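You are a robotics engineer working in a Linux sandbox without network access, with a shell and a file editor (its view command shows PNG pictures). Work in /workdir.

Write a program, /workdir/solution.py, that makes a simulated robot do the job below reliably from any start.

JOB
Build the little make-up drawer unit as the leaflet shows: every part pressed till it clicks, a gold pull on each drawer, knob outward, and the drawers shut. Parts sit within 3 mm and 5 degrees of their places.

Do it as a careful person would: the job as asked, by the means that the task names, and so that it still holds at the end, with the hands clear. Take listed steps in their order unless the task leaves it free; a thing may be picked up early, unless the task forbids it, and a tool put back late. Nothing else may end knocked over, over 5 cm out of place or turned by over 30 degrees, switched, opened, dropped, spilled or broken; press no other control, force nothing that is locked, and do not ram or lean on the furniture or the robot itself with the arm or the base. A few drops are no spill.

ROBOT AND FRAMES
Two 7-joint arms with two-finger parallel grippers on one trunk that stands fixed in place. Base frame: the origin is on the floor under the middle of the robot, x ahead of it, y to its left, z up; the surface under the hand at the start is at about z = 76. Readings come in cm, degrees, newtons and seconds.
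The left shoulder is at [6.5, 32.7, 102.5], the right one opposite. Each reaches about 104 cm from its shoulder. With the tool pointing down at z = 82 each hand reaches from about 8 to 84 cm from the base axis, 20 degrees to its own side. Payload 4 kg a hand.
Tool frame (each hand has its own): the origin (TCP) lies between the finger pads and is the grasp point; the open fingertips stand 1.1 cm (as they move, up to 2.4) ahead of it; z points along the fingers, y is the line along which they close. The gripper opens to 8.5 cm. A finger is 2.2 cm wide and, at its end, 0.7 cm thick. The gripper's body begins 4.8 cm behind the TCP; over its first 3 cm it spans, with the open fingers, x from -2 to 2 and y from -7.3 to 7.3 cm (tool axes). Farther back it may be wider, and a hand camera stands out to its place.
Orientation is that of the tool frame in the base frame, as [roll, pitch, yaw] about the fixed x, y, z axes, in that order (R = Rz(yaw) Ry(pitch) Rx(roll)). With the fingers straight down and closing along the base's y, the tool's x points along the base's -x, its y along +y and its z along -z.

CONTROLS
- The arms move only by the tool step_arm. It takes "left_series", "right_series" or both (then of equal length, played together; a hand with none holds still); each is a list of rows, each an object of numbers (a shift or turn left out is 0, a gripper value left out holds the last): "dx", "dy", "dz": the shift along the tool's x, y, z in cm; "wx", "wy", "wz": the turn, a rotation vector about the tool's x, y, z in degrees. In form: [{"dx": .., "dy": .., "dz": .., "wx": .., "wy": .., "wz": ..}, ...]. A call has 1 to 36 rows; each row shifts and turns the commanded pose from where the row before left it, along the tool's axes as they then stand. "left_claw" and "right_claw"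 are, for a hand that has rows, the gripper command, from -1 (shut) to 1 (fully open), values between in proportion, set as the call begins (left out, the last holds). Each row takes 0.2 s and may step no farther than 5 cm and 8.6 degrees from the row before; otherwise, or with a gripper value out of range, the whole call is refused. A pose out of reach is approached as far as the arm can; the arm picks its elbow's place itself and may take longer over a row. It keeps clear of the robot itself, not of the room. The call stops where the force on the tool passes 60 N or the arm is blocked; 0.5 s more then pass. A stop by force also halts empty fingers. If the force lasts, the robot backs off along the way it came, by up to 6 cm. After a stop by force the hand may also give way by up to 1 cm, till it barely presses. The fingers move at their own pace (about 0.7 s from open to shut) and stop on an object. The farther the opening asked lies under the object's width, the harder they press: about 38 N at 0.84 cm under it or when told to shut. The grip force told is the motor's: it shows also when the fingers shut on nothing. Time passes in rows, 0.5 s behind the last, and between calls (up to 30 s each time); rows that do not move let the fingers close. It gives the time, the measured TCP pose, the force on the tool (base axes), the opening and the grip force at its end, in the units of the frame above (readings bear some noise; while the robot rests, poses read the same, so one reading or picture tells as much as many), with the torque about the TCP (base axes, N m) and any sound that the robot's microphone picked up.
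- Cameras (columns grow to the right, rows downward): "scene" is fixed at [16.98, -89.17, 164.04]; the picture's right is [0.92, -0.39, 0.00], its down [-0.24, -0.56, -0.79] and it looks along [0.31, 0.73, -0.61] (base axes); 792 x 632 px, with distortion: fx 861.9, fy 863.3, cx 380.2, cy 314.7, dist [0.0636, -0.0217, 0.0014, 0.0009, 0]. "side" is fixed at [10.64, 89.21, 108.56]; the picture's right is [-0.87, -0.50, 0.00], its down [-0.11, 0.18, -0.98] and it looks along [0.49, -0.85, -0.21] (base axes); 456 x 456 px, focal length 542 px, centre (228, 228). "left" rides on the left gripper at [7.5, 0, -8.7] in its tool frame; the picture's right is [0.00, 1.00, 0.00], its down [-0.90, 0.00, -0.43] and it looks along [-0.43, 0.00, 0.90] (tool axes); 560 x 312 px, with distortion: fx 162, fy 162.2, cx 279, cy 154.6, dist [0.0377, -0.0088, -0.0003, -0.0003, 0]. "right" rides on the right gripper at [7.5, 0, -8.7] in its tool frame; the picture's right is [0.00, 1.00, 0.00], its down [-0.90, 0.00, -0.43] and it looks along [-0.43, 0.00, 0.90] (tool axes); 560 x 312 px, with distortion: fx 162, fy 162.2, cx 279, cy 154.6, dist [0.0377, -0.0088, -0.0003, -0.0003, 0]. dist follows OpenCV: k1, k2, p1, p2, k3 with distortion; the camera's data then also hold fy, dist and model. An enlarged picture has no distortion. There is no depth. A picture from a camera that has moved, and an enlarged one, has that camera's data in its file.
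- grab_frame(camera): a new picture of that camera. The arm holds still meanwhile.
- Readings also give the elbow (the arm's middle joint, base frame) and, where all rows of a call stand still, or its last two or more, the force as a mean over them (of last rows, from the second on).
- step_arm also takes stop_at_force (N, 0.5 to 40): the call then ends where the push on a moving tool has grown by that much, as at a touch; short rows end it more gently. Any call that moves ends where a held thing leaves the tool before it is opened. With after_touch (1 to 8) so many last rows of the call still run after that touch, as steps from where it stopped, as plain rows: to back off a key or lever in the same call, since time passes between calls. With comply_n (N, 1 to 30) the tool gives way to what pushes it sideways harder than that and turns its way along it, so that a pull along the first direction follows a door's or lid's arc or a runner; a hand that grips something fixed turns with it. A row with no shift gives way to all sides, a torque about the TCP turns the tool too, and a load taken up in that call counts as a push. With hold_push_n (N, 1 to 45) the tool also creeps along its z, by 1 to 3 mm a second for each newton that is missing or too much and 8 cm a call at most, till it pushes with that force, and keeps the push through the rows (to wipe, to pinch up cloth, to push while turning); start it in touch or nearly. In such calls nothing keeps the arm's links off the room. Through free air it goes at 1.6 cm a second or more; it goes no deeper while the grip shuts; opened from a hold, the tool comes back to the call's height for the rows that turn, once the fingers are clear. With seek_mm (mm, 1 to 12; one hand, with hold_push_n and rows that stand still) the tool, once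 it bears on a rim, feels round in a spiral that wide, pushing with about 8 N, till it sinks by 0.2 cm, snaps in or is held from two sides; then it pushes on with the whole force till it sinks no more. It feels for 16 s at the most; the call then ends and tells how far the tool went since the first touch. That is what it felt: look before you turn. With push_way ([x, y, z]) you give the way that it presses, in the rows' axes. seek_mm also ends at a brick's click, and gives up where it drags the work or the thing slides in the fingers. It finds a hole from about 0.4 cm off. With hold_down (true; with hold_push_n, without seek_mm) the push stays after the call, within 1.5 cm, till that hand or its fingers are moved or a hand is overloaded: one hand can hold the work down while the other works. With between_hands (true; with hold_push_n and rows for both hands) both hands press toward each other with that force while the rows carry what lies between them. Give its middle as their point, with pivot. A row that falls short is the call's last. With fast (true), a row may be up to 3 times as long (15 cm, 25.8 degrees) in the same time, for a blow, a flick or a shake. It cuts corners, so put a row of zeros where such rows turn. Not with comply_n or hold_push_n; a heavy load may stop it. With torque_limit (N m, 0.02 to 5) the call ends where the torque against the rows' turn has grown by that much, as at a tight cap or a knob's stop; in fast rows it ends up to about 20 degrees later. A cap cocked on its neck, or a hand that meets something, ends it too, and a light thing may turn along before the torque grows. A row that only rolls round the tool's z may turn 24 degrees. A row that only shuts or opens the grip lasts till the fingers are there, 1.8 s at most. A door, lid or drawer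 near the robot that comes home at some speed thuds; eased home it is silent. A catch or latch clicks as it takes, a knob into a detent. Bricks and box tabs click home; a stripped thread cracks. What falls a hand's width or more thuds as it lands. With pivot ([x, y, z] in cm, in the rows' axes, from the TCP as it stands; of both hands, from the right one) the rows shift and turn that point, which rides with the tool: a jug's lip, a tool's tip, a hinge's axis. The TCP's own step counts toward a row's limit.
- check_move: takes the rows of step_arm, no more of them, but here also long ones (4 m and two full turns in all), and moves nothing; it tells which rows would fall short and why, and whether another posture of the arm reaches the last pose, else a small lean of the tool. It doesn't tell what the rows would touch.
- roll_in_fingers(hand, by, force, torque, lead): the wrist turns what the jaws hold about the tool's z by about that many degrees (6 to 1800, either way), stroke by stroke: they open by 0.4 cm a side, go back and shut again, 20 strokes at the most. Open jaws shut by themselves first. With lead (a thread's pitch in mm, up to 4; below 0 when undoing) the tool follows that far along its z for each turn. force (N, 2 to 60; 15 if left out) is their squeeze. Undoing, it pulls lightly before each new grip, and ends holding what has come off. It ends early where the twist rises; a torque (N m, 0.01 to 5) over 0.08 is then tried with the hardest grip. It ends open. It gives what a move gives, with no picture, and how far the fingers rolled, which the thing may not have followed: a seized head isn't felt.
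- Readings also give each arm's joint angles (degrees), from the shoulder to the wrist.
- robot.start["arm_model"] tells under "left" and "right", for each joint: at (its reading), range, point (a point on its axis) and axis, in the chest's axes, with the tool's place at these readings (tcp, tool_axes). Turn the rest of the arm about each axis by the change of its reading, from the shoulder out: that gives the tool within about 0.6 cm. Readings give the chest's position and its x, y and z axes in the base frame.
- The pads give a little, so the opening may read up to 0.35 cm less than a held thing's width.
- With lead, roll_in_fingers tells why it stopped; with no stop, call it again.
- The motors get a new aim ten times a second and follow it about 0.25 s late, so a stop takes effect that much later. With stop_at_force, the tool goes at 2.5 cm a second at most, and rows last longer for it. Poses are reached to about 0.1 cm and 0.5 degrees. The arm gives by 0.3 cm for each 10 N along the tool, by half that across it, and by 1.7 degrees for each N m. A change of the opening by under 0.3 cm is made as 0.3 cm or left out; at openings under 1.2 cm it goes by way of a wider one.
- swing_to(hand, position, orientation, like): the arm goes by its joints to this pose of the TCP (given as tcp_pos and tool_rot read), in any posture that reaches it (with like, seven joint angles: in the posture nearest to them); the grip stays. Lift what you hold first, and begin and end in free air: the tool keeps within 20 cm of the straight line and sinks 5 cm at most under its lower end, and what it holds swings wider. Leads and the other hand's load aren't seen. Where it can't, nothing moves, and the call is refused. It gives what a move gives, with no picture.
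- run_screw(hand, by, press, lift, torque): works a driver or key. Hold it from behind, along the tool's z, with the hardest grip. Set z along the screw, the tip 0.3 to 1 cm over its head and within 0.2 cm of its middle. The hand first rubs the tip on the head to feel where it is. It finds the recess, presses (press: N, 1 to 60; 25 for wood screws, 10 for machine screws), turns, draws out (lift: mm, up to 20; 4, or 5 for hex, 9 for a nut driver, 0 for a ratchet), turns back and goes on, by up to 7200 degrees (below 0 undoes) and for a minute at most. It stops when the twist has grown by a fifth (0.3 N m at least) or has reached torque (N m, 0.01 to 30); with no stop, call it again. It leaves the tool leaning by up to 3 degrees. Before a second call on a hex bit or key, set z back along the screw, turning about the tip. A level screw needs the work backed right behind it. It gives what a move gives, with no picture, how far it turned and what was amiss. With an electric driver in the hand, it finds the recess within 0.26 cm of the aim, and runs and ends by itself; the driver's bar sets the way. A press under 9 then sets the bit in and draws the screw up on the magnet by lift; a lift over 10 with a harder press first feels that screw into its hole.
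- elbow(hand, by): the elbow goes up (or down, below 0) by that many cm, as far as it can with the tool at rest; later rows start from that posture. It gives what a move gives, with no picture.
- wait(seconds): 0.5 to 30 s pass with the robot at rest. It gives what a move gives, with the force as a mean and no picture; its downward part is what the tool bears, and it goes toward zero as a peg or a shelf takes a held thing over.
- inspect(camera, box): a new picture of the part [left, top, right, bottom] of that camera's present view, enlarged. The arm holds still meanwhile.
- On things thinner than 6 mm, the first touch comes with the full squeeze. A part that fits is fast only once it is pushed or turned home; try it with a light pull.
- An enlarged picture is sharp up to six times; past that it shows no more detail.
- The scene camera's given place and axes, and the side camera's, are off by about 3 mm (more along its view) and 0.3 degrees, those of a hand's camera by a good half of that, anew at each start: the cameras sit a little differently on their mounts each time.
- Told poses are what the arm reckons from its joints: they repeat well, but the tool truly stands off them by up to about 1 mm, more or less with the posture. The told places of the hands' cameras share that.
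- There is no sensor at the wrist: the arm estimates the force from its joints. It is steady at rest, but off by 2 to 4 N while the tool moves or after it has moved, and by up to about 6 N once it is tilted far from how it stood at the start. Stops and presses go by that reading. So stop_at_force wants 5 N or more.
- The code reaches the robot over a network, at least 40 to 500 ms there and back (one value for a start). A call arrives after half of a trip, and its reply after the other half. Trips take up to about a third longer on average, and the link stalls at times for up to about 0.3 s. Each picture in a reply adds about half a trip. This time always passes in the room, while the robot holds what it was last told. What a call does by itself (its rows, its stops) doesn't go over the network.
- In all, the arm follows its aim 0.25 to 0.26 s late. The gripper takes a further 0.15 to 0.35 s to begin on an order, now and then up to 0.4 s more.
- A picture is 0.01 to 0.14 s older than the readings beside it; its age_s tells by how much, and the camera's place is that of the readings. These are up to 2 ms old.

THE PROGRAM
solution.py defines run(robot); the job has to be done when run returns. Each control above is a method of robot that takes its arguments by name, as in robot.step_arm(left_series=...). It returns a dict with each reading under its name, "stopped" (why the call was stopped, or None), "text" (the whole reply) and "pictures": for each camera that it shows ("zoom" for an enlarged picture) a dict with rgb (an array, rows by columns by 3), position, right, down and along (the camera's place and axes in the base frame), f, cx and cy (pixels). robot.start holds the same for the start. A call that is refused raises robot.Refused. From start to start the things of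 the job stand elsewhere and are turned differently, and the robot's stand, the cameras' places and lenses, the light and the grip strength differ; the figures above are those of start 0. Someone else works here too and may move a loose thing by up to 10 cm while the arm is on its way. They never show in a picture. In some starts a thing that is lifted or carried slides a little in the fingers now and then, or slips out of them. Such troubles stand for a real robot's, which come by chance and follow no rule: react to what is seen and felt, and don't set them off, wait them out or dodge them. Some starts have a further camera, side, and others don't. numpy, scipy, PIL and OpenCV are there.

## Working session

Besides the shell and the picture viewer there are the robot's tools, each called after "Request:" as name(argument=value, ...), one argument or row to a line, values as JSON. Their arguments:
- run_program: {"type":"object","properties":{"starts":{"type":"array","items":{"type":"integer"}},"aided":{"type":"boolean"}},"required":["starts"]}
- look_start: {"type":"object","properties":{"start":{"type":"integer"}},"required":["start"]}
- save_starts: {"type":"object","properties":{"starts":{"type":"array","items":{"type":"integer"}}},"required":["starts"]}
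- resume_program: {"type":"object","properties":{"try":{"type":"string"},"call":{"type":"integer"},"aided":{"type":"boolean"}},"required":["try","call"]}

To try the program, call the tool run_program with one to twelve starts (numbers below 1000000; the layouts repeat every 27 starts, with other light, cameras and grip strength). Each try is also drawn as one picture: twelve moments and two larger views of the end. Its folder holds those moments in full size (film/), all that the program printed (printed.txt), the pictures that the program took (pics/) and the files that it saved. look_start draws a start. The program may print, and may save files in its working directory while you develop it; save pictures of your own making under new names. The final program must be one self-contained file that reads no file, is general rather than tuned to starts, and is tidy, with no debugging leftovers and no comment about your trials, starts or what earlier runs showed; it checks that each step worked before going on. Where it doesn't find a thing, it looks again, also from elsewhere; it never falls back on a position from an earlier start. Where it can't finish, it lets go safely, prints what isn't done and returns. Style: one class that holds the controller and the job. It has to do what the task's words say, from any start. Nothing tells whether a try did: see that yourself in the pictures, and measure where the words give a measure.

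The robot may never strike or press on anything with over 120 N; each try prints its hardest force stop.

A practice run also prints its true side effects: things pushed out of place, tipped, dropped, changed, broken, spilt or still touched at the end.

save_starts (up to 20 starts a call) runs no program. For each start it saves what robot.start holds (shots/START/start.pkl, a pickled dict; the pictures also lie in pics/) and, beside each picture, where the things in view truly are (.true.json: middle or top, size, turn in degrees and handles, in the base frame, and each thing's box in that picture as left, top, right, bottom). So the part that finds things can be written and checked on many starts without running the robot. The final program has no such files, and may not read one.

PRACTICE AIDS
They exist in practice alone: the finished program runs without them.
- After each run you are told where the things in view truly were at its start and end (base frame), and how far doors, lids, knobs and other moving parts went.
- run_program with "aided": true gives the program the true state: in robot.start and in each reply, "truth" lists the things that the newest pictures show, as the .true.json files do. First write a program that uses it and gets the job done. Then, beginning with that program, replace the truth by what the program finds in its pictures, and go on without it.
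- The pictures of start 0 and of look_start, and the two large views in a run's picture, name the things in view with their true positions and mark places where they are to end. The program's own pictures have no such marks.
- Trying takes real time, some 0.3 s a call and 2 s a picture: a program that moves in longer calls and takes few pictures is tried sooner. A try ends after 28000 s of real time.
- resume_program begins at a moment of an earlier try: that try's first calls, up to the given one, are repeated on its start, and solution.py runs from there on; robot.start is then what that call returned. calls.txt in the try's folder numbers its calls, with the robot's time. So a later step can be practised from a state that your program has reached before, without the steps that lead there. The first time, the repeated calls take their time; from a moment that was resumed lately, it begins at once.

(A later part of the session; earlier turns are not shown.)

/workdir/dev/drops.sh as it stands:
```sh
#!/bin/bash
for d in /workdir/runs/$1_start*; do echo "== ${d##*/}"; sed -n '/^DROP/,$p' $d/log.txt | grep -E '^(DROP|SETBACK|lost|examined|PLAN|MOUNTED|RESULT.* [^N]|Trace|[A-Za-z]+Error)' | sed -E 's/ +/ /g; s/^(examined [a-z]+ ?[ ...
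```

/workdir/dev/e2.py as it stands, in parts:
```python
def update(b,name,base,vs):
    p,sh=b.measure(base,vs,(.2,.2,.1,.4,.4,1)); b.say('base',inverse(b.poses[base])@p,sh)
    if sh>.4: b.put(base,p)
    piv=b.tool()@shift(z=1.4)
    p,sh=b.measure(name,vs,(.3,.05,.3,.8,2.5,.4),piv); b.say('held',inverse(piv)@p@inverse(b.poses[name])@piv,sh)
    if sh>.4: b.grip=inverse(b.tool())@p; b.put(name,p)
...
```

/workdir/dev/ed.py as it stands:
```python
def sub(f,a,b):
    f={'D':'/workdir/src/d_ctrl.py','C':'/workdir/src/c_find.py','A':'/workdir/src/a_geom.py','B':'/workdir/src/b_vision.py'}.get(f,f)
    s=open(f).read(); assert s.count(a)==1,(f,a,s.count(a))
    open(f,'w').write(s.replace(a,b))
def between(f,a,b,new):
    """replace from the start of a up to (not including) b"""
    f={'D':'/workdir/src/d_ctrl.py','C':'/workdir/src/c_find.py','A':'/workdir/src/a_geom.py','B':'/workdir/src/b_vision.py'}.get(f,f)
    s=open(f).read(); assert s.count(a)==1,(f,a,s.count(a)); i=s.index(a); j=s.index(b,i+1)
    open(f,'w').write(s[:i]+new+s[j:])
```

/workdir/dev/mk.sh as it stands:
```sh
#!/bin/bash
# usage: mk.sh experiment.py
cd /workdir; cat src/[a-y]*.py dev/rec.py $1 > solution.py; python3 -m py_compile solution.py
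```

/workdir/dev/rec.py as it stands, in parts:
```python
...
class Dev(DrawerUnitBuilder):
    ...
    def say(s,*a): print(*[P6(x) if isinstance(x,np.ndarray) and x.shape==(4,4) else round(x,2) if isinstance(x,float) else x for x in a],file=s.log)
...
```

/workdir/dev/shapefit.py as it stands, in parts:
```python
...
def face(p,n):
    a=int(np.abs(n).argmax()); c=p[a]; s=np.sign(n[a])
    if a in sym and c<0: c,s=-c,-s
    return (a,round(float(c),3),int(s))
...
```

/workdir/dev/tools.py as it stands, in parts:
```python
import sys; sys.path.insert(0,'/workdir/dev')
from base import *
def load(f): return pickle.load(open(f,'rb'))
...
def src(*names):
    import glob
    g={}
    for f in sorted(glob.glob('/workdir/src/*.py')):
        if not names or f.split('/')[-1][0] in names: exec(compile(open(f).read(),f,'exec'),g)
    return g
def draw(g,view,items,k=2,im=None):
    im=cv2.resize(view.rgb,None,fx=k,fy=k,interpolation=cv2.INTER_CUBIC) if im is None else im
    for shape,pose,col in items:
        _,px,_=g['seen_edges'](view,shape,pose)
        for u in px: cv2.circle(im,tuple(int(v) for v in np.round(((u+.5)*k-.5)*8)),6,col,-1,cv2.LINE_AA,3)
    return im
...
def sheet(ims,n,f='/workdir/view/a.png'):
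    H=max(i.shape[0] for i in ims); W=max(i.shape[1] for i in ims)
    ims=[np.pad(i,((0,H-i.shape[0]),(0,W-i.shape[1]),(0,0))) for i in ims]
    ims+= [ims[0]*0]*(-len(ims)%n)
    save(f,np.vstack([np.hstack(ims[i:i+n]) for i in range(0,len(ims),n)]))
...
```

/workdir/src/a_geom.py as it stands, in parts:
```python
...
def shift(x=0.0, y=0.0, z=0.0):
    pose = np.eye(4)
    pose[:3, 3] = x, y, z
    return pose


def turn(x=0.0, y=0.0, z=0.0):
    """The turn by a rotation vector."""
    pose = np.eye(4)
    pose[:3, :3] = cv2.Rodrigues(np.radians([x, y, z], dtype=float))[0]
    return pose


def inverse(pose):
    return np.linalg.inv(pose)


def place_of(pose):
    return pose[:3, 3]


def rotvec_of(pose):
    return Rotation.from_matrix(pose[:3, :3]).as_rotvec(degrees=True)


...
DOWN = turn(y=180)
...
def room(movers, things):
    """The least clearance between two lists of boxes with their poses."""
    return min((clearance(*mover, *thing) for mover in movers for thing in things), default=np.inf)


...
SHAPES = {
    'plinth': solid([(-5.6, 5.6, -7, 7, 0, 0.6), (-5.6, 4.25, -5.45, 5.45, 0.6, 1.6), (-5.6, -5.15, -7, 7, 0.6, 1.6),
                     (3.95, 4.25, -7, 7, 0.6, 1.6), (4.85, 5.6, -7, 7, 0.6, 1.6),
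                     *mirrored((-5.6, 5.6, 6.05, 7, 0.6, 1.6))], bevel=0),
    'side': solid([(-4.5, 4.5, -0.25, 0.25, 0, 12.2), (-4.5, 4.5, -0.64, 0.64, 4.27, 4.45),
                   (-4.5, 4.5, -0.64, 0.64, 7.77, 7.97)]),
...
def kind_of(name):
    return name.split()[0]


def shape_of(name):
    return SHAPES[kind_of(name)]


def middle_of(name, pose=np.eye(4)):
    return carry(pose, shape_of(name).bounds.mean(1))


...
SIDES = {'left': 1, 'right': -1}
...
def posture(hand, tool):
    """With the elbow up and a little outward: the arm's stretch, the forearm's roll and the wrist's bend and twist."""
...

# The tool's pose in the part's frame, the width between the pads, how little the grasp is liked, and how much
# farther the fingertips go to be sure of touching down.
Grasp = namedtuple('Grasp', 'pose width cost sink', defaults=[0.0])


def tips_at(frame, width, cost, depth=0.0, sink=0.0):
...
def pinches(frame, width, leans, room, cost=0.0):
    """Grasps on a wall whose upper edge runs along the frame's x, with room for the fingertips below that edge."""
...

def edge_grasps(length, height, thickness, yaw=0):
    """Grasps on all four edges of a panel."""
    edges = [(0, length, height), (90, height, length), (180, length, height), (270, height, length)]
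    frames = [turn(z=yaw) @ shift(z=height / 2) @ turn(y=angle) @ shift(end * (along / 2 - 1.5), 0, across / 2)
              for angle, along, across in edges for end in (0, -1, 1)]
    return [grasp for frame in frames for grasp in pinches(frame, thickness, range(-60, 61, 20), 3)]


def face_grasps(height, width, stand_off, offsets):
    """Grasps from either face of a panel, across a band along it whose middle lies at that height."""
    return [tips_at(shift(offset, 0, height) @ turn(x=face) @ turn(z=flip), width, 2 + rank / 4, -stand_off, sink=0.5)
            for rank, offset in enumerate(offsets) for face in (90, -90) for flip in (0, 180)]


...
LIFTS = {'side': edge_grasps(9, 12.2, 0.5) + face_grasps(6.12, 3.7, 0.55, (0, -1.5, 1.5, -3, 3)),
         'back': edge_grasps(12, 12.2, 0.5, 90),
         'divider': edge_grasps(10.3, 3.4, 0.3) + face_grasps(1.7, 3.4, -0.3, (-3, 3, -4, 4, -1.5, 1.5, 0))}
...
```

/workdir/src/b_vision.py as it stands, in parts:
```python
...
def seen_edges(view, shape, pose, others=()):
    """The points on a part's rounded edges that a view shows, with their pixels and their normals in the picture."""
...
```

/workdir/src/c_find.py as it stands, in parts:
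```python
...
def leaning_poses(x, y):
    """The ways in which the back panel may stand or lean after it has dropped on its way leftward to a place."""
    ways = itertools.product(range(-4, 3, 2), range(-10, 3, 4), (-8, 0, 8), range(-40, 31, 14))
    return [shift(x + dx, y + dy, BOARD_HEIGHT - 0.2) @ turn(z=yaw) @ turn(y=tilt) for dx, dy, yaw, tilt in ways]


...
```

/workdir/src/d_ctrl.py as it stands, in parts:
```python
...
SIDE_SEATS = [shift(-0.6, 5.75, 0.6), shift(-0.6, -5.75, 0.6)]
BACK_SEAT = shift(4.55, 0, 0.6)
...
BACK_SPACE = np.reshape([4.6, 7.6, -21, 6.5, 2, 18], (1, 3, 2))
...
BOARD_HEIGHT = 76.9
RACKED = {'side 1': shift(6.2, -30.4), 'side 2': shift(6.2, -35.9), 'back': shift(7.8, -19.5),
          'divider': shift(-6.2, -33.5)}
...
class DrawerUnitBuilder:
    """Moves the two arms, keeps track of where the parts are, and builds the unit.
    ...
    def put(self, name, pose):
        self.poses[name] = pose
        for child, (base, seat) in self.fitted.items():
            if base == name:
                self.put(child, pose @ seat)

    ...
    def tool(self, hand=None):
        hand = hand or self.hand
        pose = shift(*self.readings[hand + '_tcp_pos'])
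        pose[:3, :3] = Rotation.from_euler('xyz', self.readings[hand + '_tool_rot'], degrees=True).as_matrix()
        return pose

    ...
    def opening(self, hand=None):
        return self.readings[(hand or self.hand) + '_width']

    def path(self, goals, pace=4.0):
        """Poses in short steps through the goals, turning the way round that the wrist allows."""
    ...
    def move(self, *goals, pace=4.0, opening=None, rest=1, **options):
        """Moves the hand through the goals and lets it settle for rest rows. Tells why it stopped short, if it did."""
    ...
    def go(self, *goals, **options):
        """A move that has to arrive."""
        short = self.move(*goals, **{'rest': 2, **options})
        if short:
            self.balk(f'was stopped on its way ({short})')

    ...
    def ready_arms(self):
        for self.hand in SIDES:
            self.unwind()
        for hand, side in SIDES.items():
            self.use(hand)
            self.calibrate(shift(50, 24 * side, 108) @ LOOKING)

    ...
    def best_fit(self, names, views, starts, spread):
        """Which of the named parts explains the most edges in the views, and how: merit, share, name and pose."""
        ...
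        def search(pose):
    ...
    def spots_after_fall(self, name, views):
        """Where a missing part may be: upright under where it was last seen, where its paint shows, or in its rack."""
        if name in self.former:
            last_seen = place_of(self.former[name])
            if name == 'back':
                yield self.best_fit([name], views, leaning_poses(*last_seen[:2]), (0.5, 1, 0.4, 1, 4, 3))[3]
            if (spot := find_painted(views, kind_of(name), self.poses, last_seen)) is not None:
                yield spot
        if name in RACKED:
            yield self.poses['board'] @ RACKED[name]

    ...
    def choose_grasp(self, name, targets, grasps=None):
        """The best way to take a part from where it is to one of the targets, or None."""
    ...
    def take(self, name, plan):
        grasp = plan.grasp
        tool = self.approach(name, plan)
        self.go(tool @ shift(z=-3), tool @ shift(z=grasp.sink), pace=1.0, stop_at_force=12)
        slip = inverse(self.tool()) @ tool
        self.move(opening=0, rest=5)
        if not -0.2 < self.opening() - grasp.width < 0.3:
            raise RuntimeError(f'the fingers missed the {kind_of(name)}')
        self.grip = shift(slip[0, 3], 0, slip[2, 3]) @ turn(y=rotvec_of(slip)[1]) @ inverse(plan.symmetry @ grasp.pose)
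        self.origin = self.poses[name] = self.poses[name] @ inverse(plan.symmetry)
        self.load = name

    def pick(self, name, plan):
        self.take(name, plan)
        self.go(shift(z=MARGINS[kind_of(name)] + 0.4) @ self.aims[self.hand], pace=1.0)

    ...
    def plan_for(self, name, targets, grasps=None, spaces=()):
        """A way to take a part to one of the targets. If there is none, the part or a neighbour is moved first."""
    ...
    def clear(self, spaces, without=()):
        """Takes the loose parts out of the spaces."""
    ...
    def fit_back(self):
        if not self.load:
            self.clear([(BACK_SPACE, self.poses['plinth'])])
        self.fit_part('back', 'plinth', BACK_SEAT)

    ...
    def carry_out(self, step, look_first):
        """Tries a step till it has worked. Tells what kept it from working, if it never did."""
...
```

```bash
cd /workdir && python3 - <<'E'
import sys; sys.path.insert(0,'/workdir/dev')
from ed import *
sub('C','''    """The ways in which the back panel may stand or lean after it has dropped on its way leftward to a place."""
    ways = itertools.product(range(-4, 3, 2), range(-10, 3, 4), (-8, 0, 8), range(-40, 31, 14))
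    return [shift(x + dx, y + dy, BOARD_HEIGHT - 0.2) @ turn(z=yaw) @ turn(y=tilt) for dx, dy, yaw, tilt in ways]
''','''    """The ways in which the back panel may stand, lean or lie after it has dropped on its way leftward to a place."""
    ways = itertools.product(range(-4, 5, 2), range(-10, 3, 4), (-16, -8, 0, 8, 16), range(-96, 31, 14))
    return [shift(x + dx, y + dy, BOARD_HEIGHT + (2 if tilt < -90 else -0.2)) @ turn(z=yaw) @ turn(y=tilt)
            for dx, dy, yaw, tilt in ways]
''')
sub('A','''# The tool's pose in the part's frame, the width between the pads, how little the grasp is liked, and how much
# farther the fingertips go to be sure of touching down.
Grasp = namedtuple('Grasp', 'pose width cost sink', defaults=[0.0])
''','''# The tool's pose in the part's frame, the width between the pads, how little the grasp is liked, and how much
# farther the fingertips go to be sure of touching down. A grasp that begins askew has the swing of the part that
# brings it into line with the fingers, and the grasp that it then becomes.
Grasp = namedtuple('Grasp', 'pose width cost sink swing becomes', defaults=[0.0, None, None])
''')
between('A','def edge_grasps(','def face_grasps(','''def askew(grasp, edge, across, skew):
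    """A pinch turned about the edge that it holds, for a panel that lies too flat to be taken along its face."""
    turned, swing = (edge @ shift(z=-depth) @ turn(x=skew) @ shift(z=depth) @ inverse(edge) for depth in (0.7, across))
    width = (grasp.width + 1.4 * abs(np.sin(np.radians(skew)))) / np.cos(np.radians(skew))
    return Grasp(turned @ grasp.pose, width, grasp.cost + 2 + (skew / 20) ** 2, swing=swing, becomes=grasp)


def edge_grasps(length, height, thickness, yaw=0, skews=()):
    """Grasps on all four edges of a panel."""
    edges = [(0, length, height), (90, height, length), (180, length, height), (270, height, length)]
    grasps = []
    for (angle, along, across), end in itertools.product(edges, (0, -1, 1)):
        edge = turn(z=yaw) @ shift(z=height / 2) @ turn(y=angle) @ shift(end * (along / 2 - 1.5), 0, across / 2)
        grasps += pinches(edge, thickness, range(-60, 61, 20), 3)
        grasps += [askew(grasp, edge, across, skew) for skew in skews
                   for grasp in pinches(edge, thickness, (0, -25, 25), 1.4)]
    return grasps


''')
sub('A',"'back': edge_grasps(12, 12.2, 0.5, 90),","'back': edge_grasps(12, 12.2, 0.5, 90, (-45, -30, -15, 15, 30, 45)),")
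sub('D','''        self.move(opening=0, rest=5)
        if not -0.2 < self.opening() - grasp.width < 0.3:
''','''        self.move(opening=0, rest=5)
        if grasp.becomes:
            self.move(self.poses[name] @ grasp.swing @ grasp.becomes.pose, pace=0.7, rest=3)
            grasp, self.width = grasp.becomes, grasp.becomes.width
            self.poses[name] = self.poses['board'] @ RACKED[name] @ plan.symmetry
        if not -0.2 < self.opening() - grasp.width < 0.3:
''')
E
cat > dev/back3.py <<'E'
import sys; sys.path.insert(0,'/workdir/dev')
from tools import *
import glob,re,types,os,time,itertools
cv2.setNumThreads(1)
g=src(); globals().update({k:v for k,v in g.items() if k not in('project','draw','__name__','__builtins__')})
np.set_printoptions(precision=2,suppress=True,linewidth=200)
def getview(f):
    v=load(f); w=g['view_of'](dict(rgb=v['rgb'],position=v['eye'],right=v['axes'][0],down=v['axes'][1],along=v['axes'][2],f=v['f'],cx=v['centre'][0],cy=v['centre'][1]))
    return types.SimpleNamespace(**{**vars(w),**v})
ims=[]
for d in sys.argv[1:]:
    L=open(d+'/log.txt').read().split('\n'); i=[k for k,l in enumerate(L) if l.startswith(('DROP back','SETBACK the back slipped'))][0]
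    if L[i].startswith('DROP'): drop=np.array(L[i].split('[')[1].split(']')[0].split(),float)+(0,5,0,0,0,0)
    else: drop=np.array(re.search(r'p=\[([^]]*)',L[i-1])[1].split(','),float)+(2,2,0)
    idx=[int(m[1]) for l in L[i:] if (m:=re.match(r'  #\d+ view (\d+)',l))][:4]
    V=[getview(f'{d}/v{k:03d}.pkl') for k in idx]
    B=DrawerUnitBuilder.__new__(DrawerUnitBuilder); B.poses=dict(V[-1].poses); B.fitted={}; B.load=None; B.hand='right'; B.awkward=[]
    B.parks={hand: B.poses['board'] @ shift(-24, 38 * side, 29) @ turn(x=-20 * side) @ turn(z=70 * side - 180) @ DOWN for hand, side in SIDES.items()}
    tr=[(t['centre'],t['tilt']) for v in V for t in v.truth or [] if 'back' in t['name']]
    t=time.time()
    m,s,_,p=B.best_fit(['back'],V,leaning_poses(*drop[:2]),(0.5,1,0.4,1,4,3))
    print(d,'drop',drop[:3],'merit %.1f share %.2f'%(m,s),middle_of('back',p),rotvec_of(p),'truth',tr[-1:],round(time.time()-t,1))
    B.poses['back']=p; t=time.time()
    pl=B.choose_grasp('back',[B.poses['plinth']@BACK_SEAT]) or B.choose_grasp('back',[p],LIFTS['back'])
    print('   plan',pl and (pl.hand,round(pl.cost,1),round(pl.grasp.width,2),place_of(p@pl.grasp.pose),(p@pl.grasp.pose)[:3,2],np.round(posture(pl.hand,p@pl.grasp.pose))),round(time.time()-t,1))
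    for v in V:
        if len(seen_edges(v,SHAPES['back'],p)[0])>30: ims.append(draw(g,v,[(SHAPES['back'],p,(255,0,0))],1))
sheet(ims[:12],3,'/workdir/view/a.png')
E
grep -lE "^DROP back|SETBACK the back slipped" runs/*/log.txt; python3 dev/back3.py $(grep -lE "^DROP back|SETBACK the back slipped" runs/0{19,2*,3*}_*/log.txt | sed 's,/log.txt,,')
```

```text
runs/017_start24/log.txt
runs/018_start29/log.txt
runs/018_start35/log.txt
runs/019_start24/log.txt
runs/025_start56/log.txt
runs/025_start59/log.txt
runs/025_start66/log.txt
runs/025_start74/log.txt
runs/025_start75/log.txt
runs/025_start76/log.txt
runs/026_start56/log.txt
runs/026_start59/log.txt
runs/026_start66/log.txt
runs/026_start75/log.txt
runs/026_start76/log.txt
runs/035_start125/log.txt
runs/019_start24 drop [ 67.66 -23.65  99.99] merit 85.7 share 0.79 [ 64.3  -27.69  82.84] [-0.02 -3.1  -0.02] truth [([64.2, -27.6, 83.0], 3)] 27.8
   plan ('right', np.float64(0.5), 0.5, array([ 63.95, -28.93,  89.3 ]), array([ 0.05,  0.17, -0.98]), array([59., 11., 61., 81.])) 0.1
runs/025_start56 drop [79.01 -9.08 81.42] merit 50.0 share 0.63 [72.62 -7.82 78.08] [  0.49 -95.29  -0.47] truth [([82.2, -9.7, 81.3], 30)] 30.7
   plan None 0.7
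runs/025_start59 drop [79.25 -7.96 81.62] merit 89.4 share 0.77 [77.67 -9.87 82.56] [ -0.79 -11.46  -8.73] truth [([77.5, -9.8, 82.9], 12)] 31.1
   plan ('right', np.float64(5.9), 0.5, array([ 76.12, -11.73,  88.71]), array([ 0.24,  0.74, -0.63]), array([ 63., -39.,  50., -67.])) 0.1
runs/025_start66 drop [74.32  5.87 81.34] merit 52.4 share 0.64 [67.5   6.92 77.14] [  0.61 -92.75  -0.5 ] truth [([72.6, 2.2, 82.9], 9)] 30.2
   plan None 0.9
runs/025_start74 drop [ 74.41 -16.54  82.45] merit 102.8 share 0.84 [ 72.23 -20.59  79.95] [  0.57 -68.93   1.24] truth [([72.3, -20.8, 80.1], 68)] 31.8
   plan ('right', np.float64(8.4), np.float64(2.11), array([ 72.32, -27.25,  81.46]), array([ 0.15,  0.64, -0.75]), array([ 63., -25.,  58.,   9.])) 0.3
runs/025_start75 drop [79.43 -2.46 81.53] merit 93.5 share 0.79 [78.21 -7.6  81.88] [  0.6  -14.66  -0.32] truth [([78.1, -7.8, 81.9], 14)] 32.4
   plan ('right', np.float64(7.5), 0.5, array([76.67, -8.86, 87.72]), array([ 0.13,  0.87, -0.47]), array([ 67., -48.,  64., -55.])) 0.3
runs/025_start76 drop [ 79.47 -10.98  81.53] merit 128.4 share 0.92 [ 77.96 -13.6   81.8 ] [ -0.2  -13.95  -0.08] truth [([78.0, -13.6, 81.9], 14)] 33.0
   plan ('right', np.float64(8.1), 0.5, array([ 76.45, -15.64,  87.9 ]), array([ 0.16,  0.76, -0.63]), array([ 66., -36.,  62., -62.])) 0.3
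runs/026_start56 drop [79.27 -9.09 81.6 ] merit 69.4 share 0.68 [72.09 -7.79 78.35] [  0.7  -91.65   0.06] truth [([78.0, -11.2, 82.0], 14)] 31.3
   plan None 0.8
runs/026_start59 drop [79.44 -7.92 81.58] merit 83.8 share 0.86 [72.91 -2.7  77.33] [ -0.31 -87.6    0.92] truth [([82.1, -9.9, 82.0], 34)] 32.7
   plan None 1.0
runs/026_start66 drop [74.26  5.88 81.35] merit 58.8 share 0.68 [72.73  3.89 83.01] [ -0.23 -10.05  -1.1 ] truth [([72.6, 3.9, 82.9], 10)] 35.3
   plan ('left', np.float64(2.4), 0.5, array([71.62,  5.62, 89.42]), array([ 0.14, -0.5 , -0.85]), array([ 64.,  10.,  52., -87.])) 0.1
runs/026_start75 drop [79.33 -2.73 81.49] merit 72.6 share 0.71 [77.72 -5.81 82.73] [ -0.21 -13.48  -6.95] truth [([77.6, -6.0, 82.9], 14)] 31.6
   plan ('right', np.float64(6.4), 0.5, array([76.01, -7.75, 88.82]), array([ 0.24,  0.75, -0.62]), array([ 63., -41.,  47., -66.])) 0.1
runs/026_start76 drop [ 79.25 -11.14  81.42] merit 105.1 share 0.81 [72.63 -7.96 78.17] [  1.93 -93.4    0.25] truth [([82.2, -13.8, 81.3], 30)] 31.7
   plan None 0.7
runs/035_start125 drop [ 74.13 -24.82  94.84] merit 40.9 share 0.60 [ 69.65 -28.86  79.91] [ -2.9  -68.78   7.4 ] truth [([69.6, -28.9, 79.9], 67)] 34.5
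   plan ('right', np.float64(6.0), np.float64(1.39), array([ 69.96, -35.66,  81.77]), array([ 0.18,  0.73, -0.66]), array([ 64., -31.,  67.,  17.])) 0.2
```

```bash
cd /workdir && python3 - <<'E'
import sys; sys.path.insert(0,'/workdir/dev')
from ed import *
sub('D','''                yield self.best_fit([name], views, leaning_poses(*last_seen[:2]), (0.5, 1, 0.4, 1, 4, 3))[3]
''','''                sides = [(shape_of(n).boxes, self.poses[n]) for n in self.poses if kind_of(n) == 'side']
                starts = [pose for pose in leaning_poses(*last_seen[:2])
                          if room([(shape_of(name).boxes, pose)], sides) > -0.3]
                yield self.best_fit([name], views, starts, (0.5, 1, 0.4, 1, 4, 3))[3]
''')
sub('dev/back3.py',"leaning_poses(*drop[:2])","[q for q in leaning_poses(*drop[:2]) if room([(SHAPES['back'].boxes,q)],[(SHAPES['side'].boxes,B.poses[n]) for n in ('side 1','side 2')])>-0.3]")
E
(python3 dev/back3.py runs/025_start{56,66,74} runs/026_start56 > /tmp/b1.txt &  python3 dev/back3.py runs/026_start{59,76,66} runs/035_start125 > /tmp/b2.txt; wait); cat /tmp/b1.txt /tmp/b2.txt; nproc
```

```text
runs/025_start56 drop [79.01 -9.08 81.42] merit 42.2 share 0.74 [82.25 -9.59 81.67] [ 0.14 30.16  0.31] truth [([82.2, -9.7, 81.3], 30)] 21.9
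   plan None 0.4
runs/025_start66 drop [74.32  5.87 81.34] merit 44.8 share 0.63 [72.69  2.11 83.07] [-0.17 -9.64 -0.56] truth [([72.6, 2.2, 82.9], 9)] 20.3
   plan ('left', np.float64(2.6), 0.5, array([71.62,  4.83, 89.49]), array([ 0.14, -0.5 , -0.85]), array([ 64.,  10.,  53., -85.])) 0.3
runs/025_start74 drop [ 74.41 -16.54  82.45] merit 102.8 share 0.84 [ 72.23 -20.59  79.95] [  0.57 -68.93   1.24] truth [([72.3, -20.8, 80.1], 68)] 59.5
   plan ('right', np.float64(8.4), np.float64(2.11), array([ 72.32, -27.25,  81.46]), array([ 0.15,  0.64, -0.75]), array([ 63., -25.,  58.,   9.])) 0.7
runs/026_start56 drop [79.27 -9.09 81.6 ] merit 63.2 share 0.68 [ 77.98 -11.14  82.01] [ -0.64 -14.23   0.42] truth [([78.0, -11.2, 82.0], 14)] 21.6
   plan ('right', np.float64(0.7), 0.5, array([ 76.43, -16.05,  88.28]), array([ 0.23,  0.33, -0.91]), array([ 65.,   2.,  55., -96.])) 0.5
runs/026_start59 drop [79.44 -7.92 81.58] merit 28.8 share 0.75 [ 82.34 -10.05  81.8 ] [ 0.04 35.15 -0.47] truth [([82.1, -9.9, 82.0], 34)] 30.3
   plan None 0.4
runs/026_start76 drop [ 79.25 -11.14  81.42] merit 66.3 share 0.76 [ 77.22 -20.34  81.53] [ -0.88 -21.57   0.26] truth [([82.2, -13.8, 81.3], 30)] 24.5
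   plan ('right', np.float64(6.1), 0.5, array([ 74.92, -21.31,  87.39]), array([ 0.24,  0.76, -0.61]), array([ 63., -39.,  57., -47.])) 0.2
runs/026_start66 drop [74.26  5.88 81.35] merit 58.8 share 0.68 [72.73  3.89 83.01] [ -0.23 -10.05  -1.1 ] truth [([72.6, 3.9, 82.9], 10)] 21.9
   plan ('left', np.float64(2.4), 0.5, array([71.62,  5.62, 89.42]), array([ 0.14, -0.5 , -0.85]), array([ 64.,  10.,  52., -87.])) 0.1
runs/035_start125 drop [ 74.13 -24.82  94.84] merit 40.9 share 0.60 [ 69.65 -28.86  79.91] [ -2.9  -68.78   7.4 ] truth [([69.6, -28.9, 79.9], 67)] 46.6
   plan ('right', np.float64(6.0), np.float64(1.39), array([ 69.96, -35.66,  81.77]), array([ 0.18,  0.73, -0.66]), array([ 64., -31.,  67.,  17.])) 0.1
2
```

```bash
cd /workdir && cat > dev/drop3.py <<'E'

def main(b):
    rng=np.random.default_rng(int(abs(b.readings['right_tcp_pos'][0]*1000+b.readings['left_tcp_pos'][1]*100+b.robot.start['pictures']['left']['f']*1e3)))
    b.tag='cal'; b.ready_arms()
    for n,seat,look in (('side 1',SIDE_SEATS[0],True),('side 2',SIDE_SEATS[1],False)):
        b.tag=n; b.carry_out(partial(b.fit_part,n,'plinth',seat),look)
    b.tag='back'; state={'dropped':False}
    def step():
        if not state['dropped']:
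            state['dropped']=True
            b.clear([(BACK_SPACE,b.poses['plinth'])])
            b.pick('back',b.plan_for('back',[b.poses['plinth']@BACK_SEAT]))
            p=b.poses['board']@shift(rng.uniform(9.5,13),rng.uniform(-19,-15),rng.uniform(3,5))@turn(z=rng.uniform(-5,5))@turn(y=-rng.uniform(11,18))
            b.go(p@inverse(b.grip),pace=1.5)
            b.say('DROP','back',1,b.poses['back']); b.load=None
            b.move(shift(y=2)@b.aims[b.hand],pace=0.6,opening=3.0,rest=1)
            b.put('back',b.tool()@b.grip); b.subject='back'
            raise RuntimeError('induced slip')
        b.fit_back()
    _s=b.survey; cnt=[0]
    def survey():
        cnt[0]+=1
        if cnt[0]>3: raise SystemError('too many')
        _s()
    b.survey=survey
    b.say('RESULT',b.carry_out(step,False))
    b.say('DONE',_tm.process_time())
E
bash dev/mk.sh dev/drop3.py
```

```text
(no output)
```

Request:
run_program(
  starts=[125,74,28,31,35,37,40,48],
  aided=true,
)

```text
start 125: the program ran to its end; ended at 466 s after 249 calls; force stops 0; side effects: none; picture: runs/036_start125/film.png
truly, at the start (base frame, cm): pink drawer middle [55.4, -13.2, 78.4], turned -83.0 degrees; pink drawer middle [62.0, 2.6, 78.4], turned -13.0 degrees; pink drawer middle [67.9, 24.2, 78.4], turned 22.0 degrees; ribbed side panel middle [67.7, -42.4, 83.0], turned -90.0 degrees; ribbed side panel middle [67.7, -47.9, 83.0], turned -90.0 degrees; plain back panel middle [69.3, -31.5, 83.0], turned -90.0 degrees; cream top tray middle [59.3, -29.1, 79.5], turned 175.0 degrees; divider middle [55.3, -45.5, 78.6], turned -90.0 degrees; gold drawer pull middle [49.3, 28.6, 77.5], turned 42.0 degrees; gold drawer pull middle [54.7, 26.4, 77.7], turned -143.0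 degrees; gold drawer pull middle [68.0, 14.9, 77.7], turned -138.0 degrees; drawer kit board middle [61.5, -12.0, 77.2], turned -90.0 degrees; cream plinth middle [67.6, -12.0, 77.7], turned -90.0 degrees
truly, at the end (base frame, cm): pink drawer middle [55.4, -13.2, 78.4], turned -83.0 degrees; pink drawer middle [62.0, 2.6, 78.4], turned -13.0 degrees; pink drawer middle [67.9, 24.2, 78.4], turned 22.0 degrees; ribbed side panel middle [66.9, -6.0, 83.6], turned -90.0 degrees; ribbed side panel middle [66.9, -17.5, 83.6], turned -90.0 degrees; plain back panel middle [72.1, -11.7, 83.6], turned 90.0 degrees; cream top tray middle [59.3, -29.1, 79.5], turned 175.0 degrees; divider middle [55.3, -45.5, 78.6], turned -90.0 degrees; gold drawer pull middle [49.3, 28.6, 77.4], turned 43.0 degrees; gold drawer pull middle [54.7, 26.4, 77.7], turned -143.0 degrees; gold drawer pull middle [68.0, 14.9, 77.7], turned -138.0 degrees; drawer kit leaflet middle [84.4, -11.9, 89.3], turned -90.0 degrees; cream plinth middle [67.5, -11.7, 77.7], turned -90.0 degrees; drawer kit board middle [61.5, -12.0, 77.2], turned -90.0 degrees; eye pencil middle [96.9, -21.8, 83.5], turned -89.0 degrees; lip crayon middle [99.4, -21.7, 82.7], turned -91.0 degrees

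start 74: the program ran to its end; ended at 382 s after 246 calls; force stops 0; side effects: none; picture: runs/036_start74/film.png
truly, at the start (base frame, cm): pink drawer middle [58.5, 10.6, 78.4], turned -15.0 degrees; pink drawer middle [72.9, 15.5, 78.4], turned -90.0 degrees; pink drawer middle [72.9, 30.0, 78.4], turned -90.0 degrees; ribbed side panel middle [72.7, -32.4, 83.0], turned -90.0 degrees; ribbed side panel middle [72.7, -37.9, 83.0], turned -90.0 degrees; plain back panel middle [74.3, -21.5, 83.0], turned -90.0 degrees; cream top tray middle [61.1, -21.5, 79.5], turned -90.0 degrees; divider middle [60.3, -35.5, 78.6], turned -90.0 degrees; gold drawer pull middle [54.5, 32.0, 77.7], turned 49.0 degrees; gold drawer pull middle [65.2, 35.2, 77.7], turned -52.0 degrees; gold drawer pull middle [61.6, 25.2, 77.7], turned -114.0 degrees; drawer kit board middle [66.5, -2.0, 77.2], turned -90.0 degrees; cream plinth middle [72.6, -2.0, 77.7], turned -90.0 degrees
truly, at the end (base frame, cm): pink drawer middle [58.5, 10.6, 78.4], turned -15.0 degrees; pink drawer middle [72.9, 15.5, 78.4], turned -90.0 degrees; pink drawer middle [72.9, 30.0, 78.4], turned -90.0 degrees; ribbed side panel middle [71.7, 3.9, 83.6], turned -89.0 degrees; ribbed side panel middle [71.9, -7.6, 83.6], turned -89.0 degrees; plain back panel middle [77.0, -1.8, 83.6], turned 91.0 degrees; cream top tray middle [61.1, -21.5, 79.5], turned -90.0 degrees; divider middle [60.3, -35.5, 78.6], turned -90.0 degrees; gold drawer pull middle [54.5, 32.0, 77.7], turned 49.0 degrees; gold drawer pull middle [65.2, 35.2, 77.7], turned -52.0 degrees; gold drawer pull middle [61.6, 25.2, 77.7], turned -114.0 degrees; drawer kit leaflet middle [89.3, -2.0, 89.3], turned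 -90.0 degrees; cream plinth middle [72.4, -1.9, 77.7], turned -89.0 degrees; drawer kit board middle [66.5, -2.0, 77.2], turned -90.0 degrees; eye pencil middle [101.9, -11.8, 83.5], turned -89.0 degrees; lip crayon middle [104.4, -11.7, 82.7], turned -91.0 degrees

start 28: the program ran to its end; ended at 431 s after 262 calls; force stops 0; side effects: none; picture: runs/036_start28/film.png
truly, at the start (base frame, cm): pink drawer middle [53.0, 8.9, 78.4], turned -3.0 degrees; pink drawer middle [67.9, 20.5, 78.4], turned -90.0 degrees; pink drawer middle [69.2, 39.3, 78.4], turned -89.0 degrees; ribbed side panel middle [67.7, -27.4, 83.0], turned -90.0 degrees; ribbed side panel middle [67.7, -32.9, 83.0], turned -90.0 degrees; plain back panel middle [69.3, -16.5, 83.0], turned -90.0 degrees; cream top tray middle [57.1, -15.7, 79.5], turned 74.0 degrees; divider middle [55.3, -30.5, 78.6], turned -90.0 degrees; gold drawer pull middle [58.2, 37.9, 77.7], turned 61.0 degrees; gold drawer pull middle [51.8, 34.5, 77.7], turned -136.0 degrees; gold drawer pull middle [48.2, 19.8, 77.4], turned -127.0 degrees; drawer kit board middle [61.5, 3.0, 77.2], turned -90.0 degrees
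truly, at the end (base frame, cm): pink drawer middle [53.0, 8.9, 78.4], turned -3.0 degrees; pink drawer middle [67.9, 20.5, 78.4], turned -90.0 degrees; pink drawer middle [69.2, 39.3, 78.4], turned -89.0 degrees; ribbed side panel middle [66.6, 9.1, 83.6], turned -88.0 degrees; ribbed side panel middle [67.0, -2.4, 83.6], turned -88.0 degrees; plain back panel middle [71.9, 3.5, 83.6], turned 92.0 degrees; cream top tray middle [57.1, -15.6, 79.5], turned 74.0 degrees; divider middle [55.3, -30.5, 78.6], turned -90.0 degrees; gold drawer pull middle [58.2, 37.9, 77.7], turned 61.0 degrees; gold drawer pull middle [51.8, 34.5, 77.7], turned -136.0 degrees; gold drawer pull middle [48.2, 19.8, 77.4], turned -127.0 degrees; drawer kit leaflet middle [84.8, 3.0, 89.3], turned -89.0 degrees; cream plinth middle [67.4, 3.4, 77.7], turned -88.0 degrees; drawer kit board middle [61.5, 3.0, 77.2], turned -90.0 degrees; cosmetics organiser middle [110.2, -3.1, 82.2], turned 172.0 degrees

start 31: the program ran to its end; ended at 380 s after 227 calls; force stops 0; side effects: none; picture: runs/036_start31/film.png
truly, at the start (base frame, cm): pink drawer middle [48.9, 5.8, 78.4], turned -20.0 degrees; pink drawer middle [62.9, 15.5, 78.4], turned -90.0 degrees; pink drawer middle [61.1, 37.0, 78.4], turned -55.0 degrees; ribbed side panel middle [62.7, -32.4, 83.0], turned -90.0 degrees; ribbed side panel middle [62.7, -37.9, 83.0], turned -90.0 degrees; plain back panel middle [64.3, -21.5, 83.0], turned -90.0 degrees; cream top tray middle [48.6, -19.5, 79.5], turned -73.0 degrees; divider middle [50.3, -35.5, 78.6], turned -90.0 degrees; gold drawer pull middle [45.6, 34.5, 77.7], turned 28.0 degrees; gold drawer pull middle [47.5, 26.9, 77.7], turned -14.0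 degrees; gold drawer pull middle [64.3, 25.4, 77.7], turned -88.0 degrees; drawer kit board middle [56.5, -2.0, 77.2], turned -90.0 degrees; cream plinth middle [62.6, -2.0, 77.7], turned -90.0 degrees; drawer kit leaflet middle [79.3, -2.0, 89.3], turned -90.0 degrees
truly, at the end (base frame, cm): pink drawer middle [48.9, 5.8, 78.4], turned -20.0 degrees; pink drawer middle [62.9, 15.5, 78.4], turned -90.0 degrees; pink drawer middle [61.1, 37.0, 78.4], turned -55.0 degrees; ribbed side panel middle [61.8, 4.1, 83.6], turned -89.0 degrees; ribbed side panel middle [61.9, -7.4, 83.6], turned -89.0 degrees; plain back panel middle [67.0, -1.6, 83.6], turned -89.0 degrees; cream top tray middle [48.6, -19.5, 79.5], turned -73.0 degrees; divider middle [50.3, -35.5, 78.6], turned -90.0 degrees; gold drawer pull middle [45.6, 34.5, 77.7], turned 28.0 degrees; gold drawer pull middle [47.5, 26.9, 77.7], turned -14.0 degrees; gold drawer pull middle [64.3, 25.4, 77.7], turned -88.0 degrees; drawer kit leaflet middle [79.3, -2.0, 89.3], turned -90.0 degrees; cream plinth middle [62.4, -1.7, 77.7], turned -89.0 degrees; drawer kit board middle [56.5, -2.0, 77.2], turned -90.0 degrees; cosmetics organiser middle [105.2, -8.1, 82.2], turned 172.0 degrees; small cream jar lid middle [107.7, -2.2, 79.3], turned -90.0 degrees

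start 35: the program ran to its end; ended at 394 s after 246 calls; force stops 0; side effects: none; picture: runs/036_start35/film.png
truly, at the start (base frame, cm): pink drawer middle [47.1, -0.3, 78.4], turned -108.0 degrees; pink drawer middle [61.0, 19.1, 78.4], turned -95.0 degrees; pink drawer middle [62.5, 33.3, 78.4], turned -56.0 degrees; ribbed side panel middle [62.7, -32.4, 83.0], turned -90.0 degrees; ribbed side panel middle [62.7, -37.9, 83.0], turned -90.0 degrees; plain back panel middle [64.3, -21.5, 83.0], turned -90.0 degrees; cream top tray middle [51.1, -21.5, 79.5], turned -90.0 degrees; divider middle [50.3, -35.5, 78.6], turned -90.0 degrees; gold drawer pull middle [46.8, 19.7, 77.7], turned -147.0 degrees; gold drawer pull middle [52.5, 30.2, 77.7], turned -177.0 degrees; gold drawer pull middle [46.4, 24.6, 77.7], turned 166.0 degrees; drawer kit board middle [56.5, -2.0, 77.2], turned -90.0 degrees; cream plinth middle [62.6, -2.0, 77.7], turned -90.0 degrees; drawer kit leaflet middle [79.3, -2.0, 89.3], turned -90.0 degrees
truly, at the end (base frame, cm): pink drawer middle [47.1, -0.3, 78.4], turned -108.0 degrees; pink drawer middle [61.0, 19.1, 78.4], turned -95.0 degrees; pink drawer middle [62.5, 33.3, 78.4], turned -56.0 degrees; ribbed side panel middle [61.9, 4.1, 83.6], turned -88.0 degrees; ribbed side panel middle [62.3, -7.4, 83.6], turned -88.0 degrees; plain back panel middle [67.2, -1.5, 83.6], turned 92.0 degrees; cream top tray middle [51.1, -21.5, 79.5], turned -90.0 degrees; divider middle [50.3, -35.5, 78.6], turned -90.0 degrees; gold drawer pull middle [46.8, 19.7, 77.7], turned -147.0 degrees; gold drawer pull middle [52.5, 30.2, 77.7], turned -177.0 degrees; gold drawer pull middle [46.4, 24.6, 77.7],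 turned 166.0 degrees; drawer kit leaflet middle [79.3, -2.0, 89.3], turned -90.0 degrees; cream plinth middle [62.7, -1.6, 77.7], turned -88.0 degrees; drawer kit board middle [56.5, -2.0, 77.2], turned -90.0 degrees; slim lipstick cap middle [93.6, -4.3, 82.8], turned 170.0 degrees; lipstick cap middle [93.7, -1.9, 81.6], turned 172.0 degrees

start 37: the program ran to its end; ended at 722 s after 488 calls; force stops 0; side effects: none; picture: runs/036_start37/film.png
truly, at the start (base frame, cm): pink drawer middle [53.4, 18.9, 78.4], turned -169.0 degrees; pink drawer middle [67.9, 15.5, 78.4], turned -90.0 degrees; pink drawer middle [69.8, 37.0, 78.4], turned -16.0 degrees; ribbed side panel middle [67.7, -32.4, 83.0], turned -90.0 degrees; ribbed side panel middle [67.7, -37.9, 83.0], turned -90.0 degrees; plain back panel middle [69.3, -21.5, 83.0], turned -90.0 degrees; cream top tray middle [56.1, -21.5, 79.5], turned -90.0 degrees; divider middle [55.3, -35.5, 78.6], turned -90.0 degrees; gold drawer pull middle [51.6, 34.4, 77.7], turned -7.0 degrees; gold drawer pull middle [60.1, 30.0, 77.7], turned -21.0 degrees; gold drawer pull middle [57.1, 5.4, 77.7], turned 137.0 degrees; drawer kit board middle [61.5, -2.0, 77.2], turned -90.0 degrees; cream plinth middle [67.6, -2.0, 77.7], turned -90.0 degrees; drawer kit leaflet middle [84.3, -2.0, 89.3], turned -90.0 degrees
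truly, at the end (base frame, cm): pink drawer middle [53.5, 18.9, 78.4], turned -169.0 degrees; pink drawer middle [68.0, 15.5, 78.4], turned -90.0 degrees; pink drawer middle [69.9, 37.0, 78.4], turned -16.0 degrees; ribbed side panel middle [66.9, 4.7, 83.6], turned -86.0 degrees; ribbed side panel middle [67.7, -6.8, 83.6], turned -86.0 degrees; plain back panel middle [72.4, -0.8, 83.6], turned -86.0 degrees; cream top tray middle [56.8, -21.5, 79.5], turned -91.0 degrees; divider middle [55.4, -35.5, 78.6], turned -90.0 degrees; gold drawer pull middle [51.7, 34.4, 77.7], turned -7.0 degrees; gold drawer pull middle [60.2, 30.0, 77.7], turned -21.0 degrees; gold drawer pull middle [57.2, 5.5, 77.7], turned 137.0 degrees; drawer kit leaflet middle [84.3, -2.0, 89.3], turned -90.0 degrees; cream plinth middle [67.9, -1.0, 77.7], turned -86.0 degrees; drawer kit board middle [61.6, -2.0, 77.2], turned -90.0 degrees; eye pencil middle [96.9, -11.8, 83.5], turned -89.0 degrees; slim lipstick cap middle [98.6, -4.3, 82.8], turned 170.0 degrees

start 40: the program ran to its end; ended at 884 s after 437 calls; force stops 0; side effects: none; picture: runs/036_start40/film.png
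truly, at the start (base frame, cm): pink drawer middle [47.3, 11.5, 78.4], turned 89.0 degrees; pink drawer middle [62.9, 15.5, 78.4], turned -90.0 degrees; pink drawer middle [60.8, 33.7, 78.4], turned -154.0 degrees; ribbed side panel middle [62.7, -32.4, 83.0], turned -90.0 degrees; ribbed side panel middle [62.7, -37.9, 83.0], turned -90.0 degrees; plain back panel middle [64.3, -21.5, 83.0], turned -90.0 degrees; cream top tray middle [50.1, -20.4, 79.5], turned -146.0 degrees; divider middle [50.3, -35.5, 78.6], turned -90.0 degrees; gold drawer pull middle [49.9, 35.2, 77.7], turned -90.0 degrees; gold drawer pull middle [43.0, -0.9, 77.2], turned 168.0 degrees; gold drawer pull middle [45.5, 24.9, 77.7], turned -26.0 degrees; drawer kit board middle [56.5, -2.0, 77.2], turned -90.0 degrees; cream plinth middle [62.6, -2.0, 77.7], turned -90.0 degrees; drawer kit leaflet middle [79.3, -2.0, 89.3], turned -90.0 degrees
truly, at the end (base frame, cm): pink drawer middle [47.3, 11.5, 78.4], turned 89.0 degrees; pink drawer middle [60.5, 23.7, 78.4], turned -69.0 degrees; pink drawer middle [60.6, 34.6, 78.4], turned -159.0 degrees; ribbed side panel middle [59.7, 16.1, 83.6], turned -68.0 degrees; ribbed side panel middle [64.1, 5.4, 83.6], turned -67.0 degrees; plain back panel middle [66.6, 12.7, 83.6], turned 112.0 degrees; cream top tray middle [49.3, -20.6, 79.5], turned -143.0 degrees; divider middle [50.3, -35.5, 78.6], turned -90.0 degrees; gold drawer pull middle [49.9, 35.2, 77.7], turned -90.0 degrees; gold drawer pull middle [43.0, -0.9, 77.2], turned 169.0 degrees; gold drawer pull middle [45.5, 24.9, 77.7], turned -26.0 degrees; cream plinth middle [62.4, 11.0, 77.7], turned -68.0 degrees; drawer kit leaflet middle [82.7, -2.4, 89.3], turned -95.0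 degrees; drawer kit board middle [56.5, -2.0, 77.2], turned -90.0 degrees; lipstick cap middle [94.5, 0.1, 80.6], turned 176.0 degrees; lipstick cap middle [94.4, -2.4, 81.6], turned 174.0 degrees

start 48: the program ran to its end; ended at 487 s after 289 calls; force stops 0; side effects: none; picture: runs/036_start48/film.png
truly, at the start (base frame, cm): pink drawer middle [57.1, 21.9, 78.4], turned -83.0 degrees; pink drawer middle [72.9, 20.5, 78.4], turned -90.0 degrees; pink drawer middle [70.5, 35.7, 78.4], turned 86.0 degrees; ribbed side panel middle [72.7, -27.3, 83.0], turned -90.0 degrees; ribbed side panel middle [72.7, -32.8, 83.0], turned -90.0 degrees; plain back panel middle [74.3, -16.5, 83.0], turned -90.0 degrees; cream top tray middle [61.1, -16.5, 79.5], turned -90.0 degrees; divider middle [60.3, -30.5, 78.6], turned -90.0 degrees; gold drawer pull middle [56.7, 39.2, 77.7], turned -157.0 degrees; gold drawer pull middle [62.0, 40.7, 77.7], turned -85.0 degrees; gold drawer pull middle [57.6, 5.6, 77.7], turned 56.0 degrees; drawer kit board middle [66.5, 3.0, 77.2], turned -90.0 degrees; cream plinth middle [72.6, 3.0, 77.7], turned -90.0 degrees
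truly, at the end (base frame, cm): pink drawer middle [57.1, 21.9, 78.4], turned -83.0 degrees; pink drawer middle [72.9, 20.5, 78.4], turned -90.0 degrees; pink drawer middle [70.5, 35.7, 78.4], turned 86.0 degrees; ribbed side panel middle [71.8, 9.0, 83.6], turned -90.0 degrees; ribbed side panel middle [71.9, -2.5, 83.6], turned -90.0 degrees; plain back panel middle [74.7, -13.9, 78.7], turned -89.0 degrees; cream top tray middle [61.1, -16.5, 79.5], turned -90.0 degrees; divider middle [60.3, -30.5, 78.6], turned -90.0 degrees; gold drawer pull middle [56.7, 39.2, 77.7], turned -157.0 degrees; gold drawer pull middle [62.0, 40.8, 77.7], turned -85.0 degrees; gold drawer pull middle [59.2, 9.1, 77.7], turned -90.0 degrees
EXC
```

```bash
cd /workdir; bash dev/drops.sh 036 45
```

```text
== 036_start125
DROP back 1 [ 71 -30 81 -0 -13 0]|SETBACK induced slip|examined back [ 74 -28 77 3 -63 11] 0.81|PLAN back left 6.25|PLAN back right 2.01|MOUNTED back|
== 036_start28
DROP back 1 [ 74.1 -15.4 81 -0 -16 -4]|SETBACK induced slip|examined back [ 73 -15 76 0 36 0] 0.82|PLAN back right 7.97|PLAN back left 0.85|MOUNTED back|
== 036_start31

== 036_start35
DROP back 1 [ 67.6 -17 81 0 -16 4]|SETBACK induced slip|examined back [ 70 -16 79 0 -90 3] 0.67|PLAN back right 6.98|PLAN back left -0.13|MOUNTED back|
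== 036_start37
DROP back 1 [ 72 -20 80 0 -14 1]|SETBACK induced slip|examined back [ 72 -20.7 77 5 -67 4] 0.92|PLAN back left 5.6|PLAN back right 2.65|SETBACK the back does not go into its seat|examined back [ 69 -21.3 76 -0 -2 -0] 0.83|PLAN back right 3.47|MOUNTED back|
== 036_start40
DROP back 1 [ 68 -20 80 0 -16 4]|SETBACK induced slip|examined back [ 68 -19 76 1 -61.6 2] 0.77|PLAN back left 5.95|SETBACK the plinth is not where it was|lost plinth|lost drawer 2|examined plinth [63 -2 77 -2 -3 90] 0.19|examined plinth [62 11 76 0 0.3 21] 0.72|examined drawer 2 [48 33 77 0 7 0] 0.31|examined drawer 2 [48 22 76.8 1 -3 0.2 ] 0.32|examined drawer 2 [ 46 -47 76 -17 6 166] 0.27|examined back [ 65 -15 77 -10 -78 3] 0.79|examined drawer 2 [ 60 23 76 2 -11 21] 0.52|examined drawer 2 [ 49 33 76 -3 -0 -89] 0.30|examined drawer 2 [49 21 75 -2 -3 89] 0.24|examined drawer 2 [ 56 -46 77 -0 -5.2 -11] 0.24|examined drawer 2 [ 47 -46 76 -11 0.4 167] 0.23|examined drawer 2 [60 23 76.7 -0 0 21] 0.84|PLAN back left 6.04|PLAN back right 51.41|PLAN back left 0.87|SETBACK the back is not where it was|examined back [ 63 -21.6 76 0 -42 -0] 0.98|PLAN back left 1.15|MOUNTED back|
== 036_start48
DROP back 1 [ 79 -14 79 0 -13 2]|SETBACK induced slip|examined back [ 80.9 -13 78 0 -90 0.8 ] 0.99|PLAN pull 3 right 0.55|SETBACK the back cannot be taken|examined pull 3 [62 1 77 -0 -1 90] 0.70|PLAN pull 3 left 0.06|SETBACK the back cannot be taken|examined pull 3 [ 62 7 77 -2 -3 135] 0.60|PLAN pull 3 left 0.16|SETBACK the back cannot be taken|Traceback (most recent call last):|SystemError: too many|
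== 036_start74
DROP back 1 [ 76.8 -17 81.6 -0 -11 -0]|SETBACK induced slip|examined back [ 80 -16 78 -2 -90 15] 0.82|PLAN back right 7.79|PLAN back left 3.67|MOUNTED back|
```

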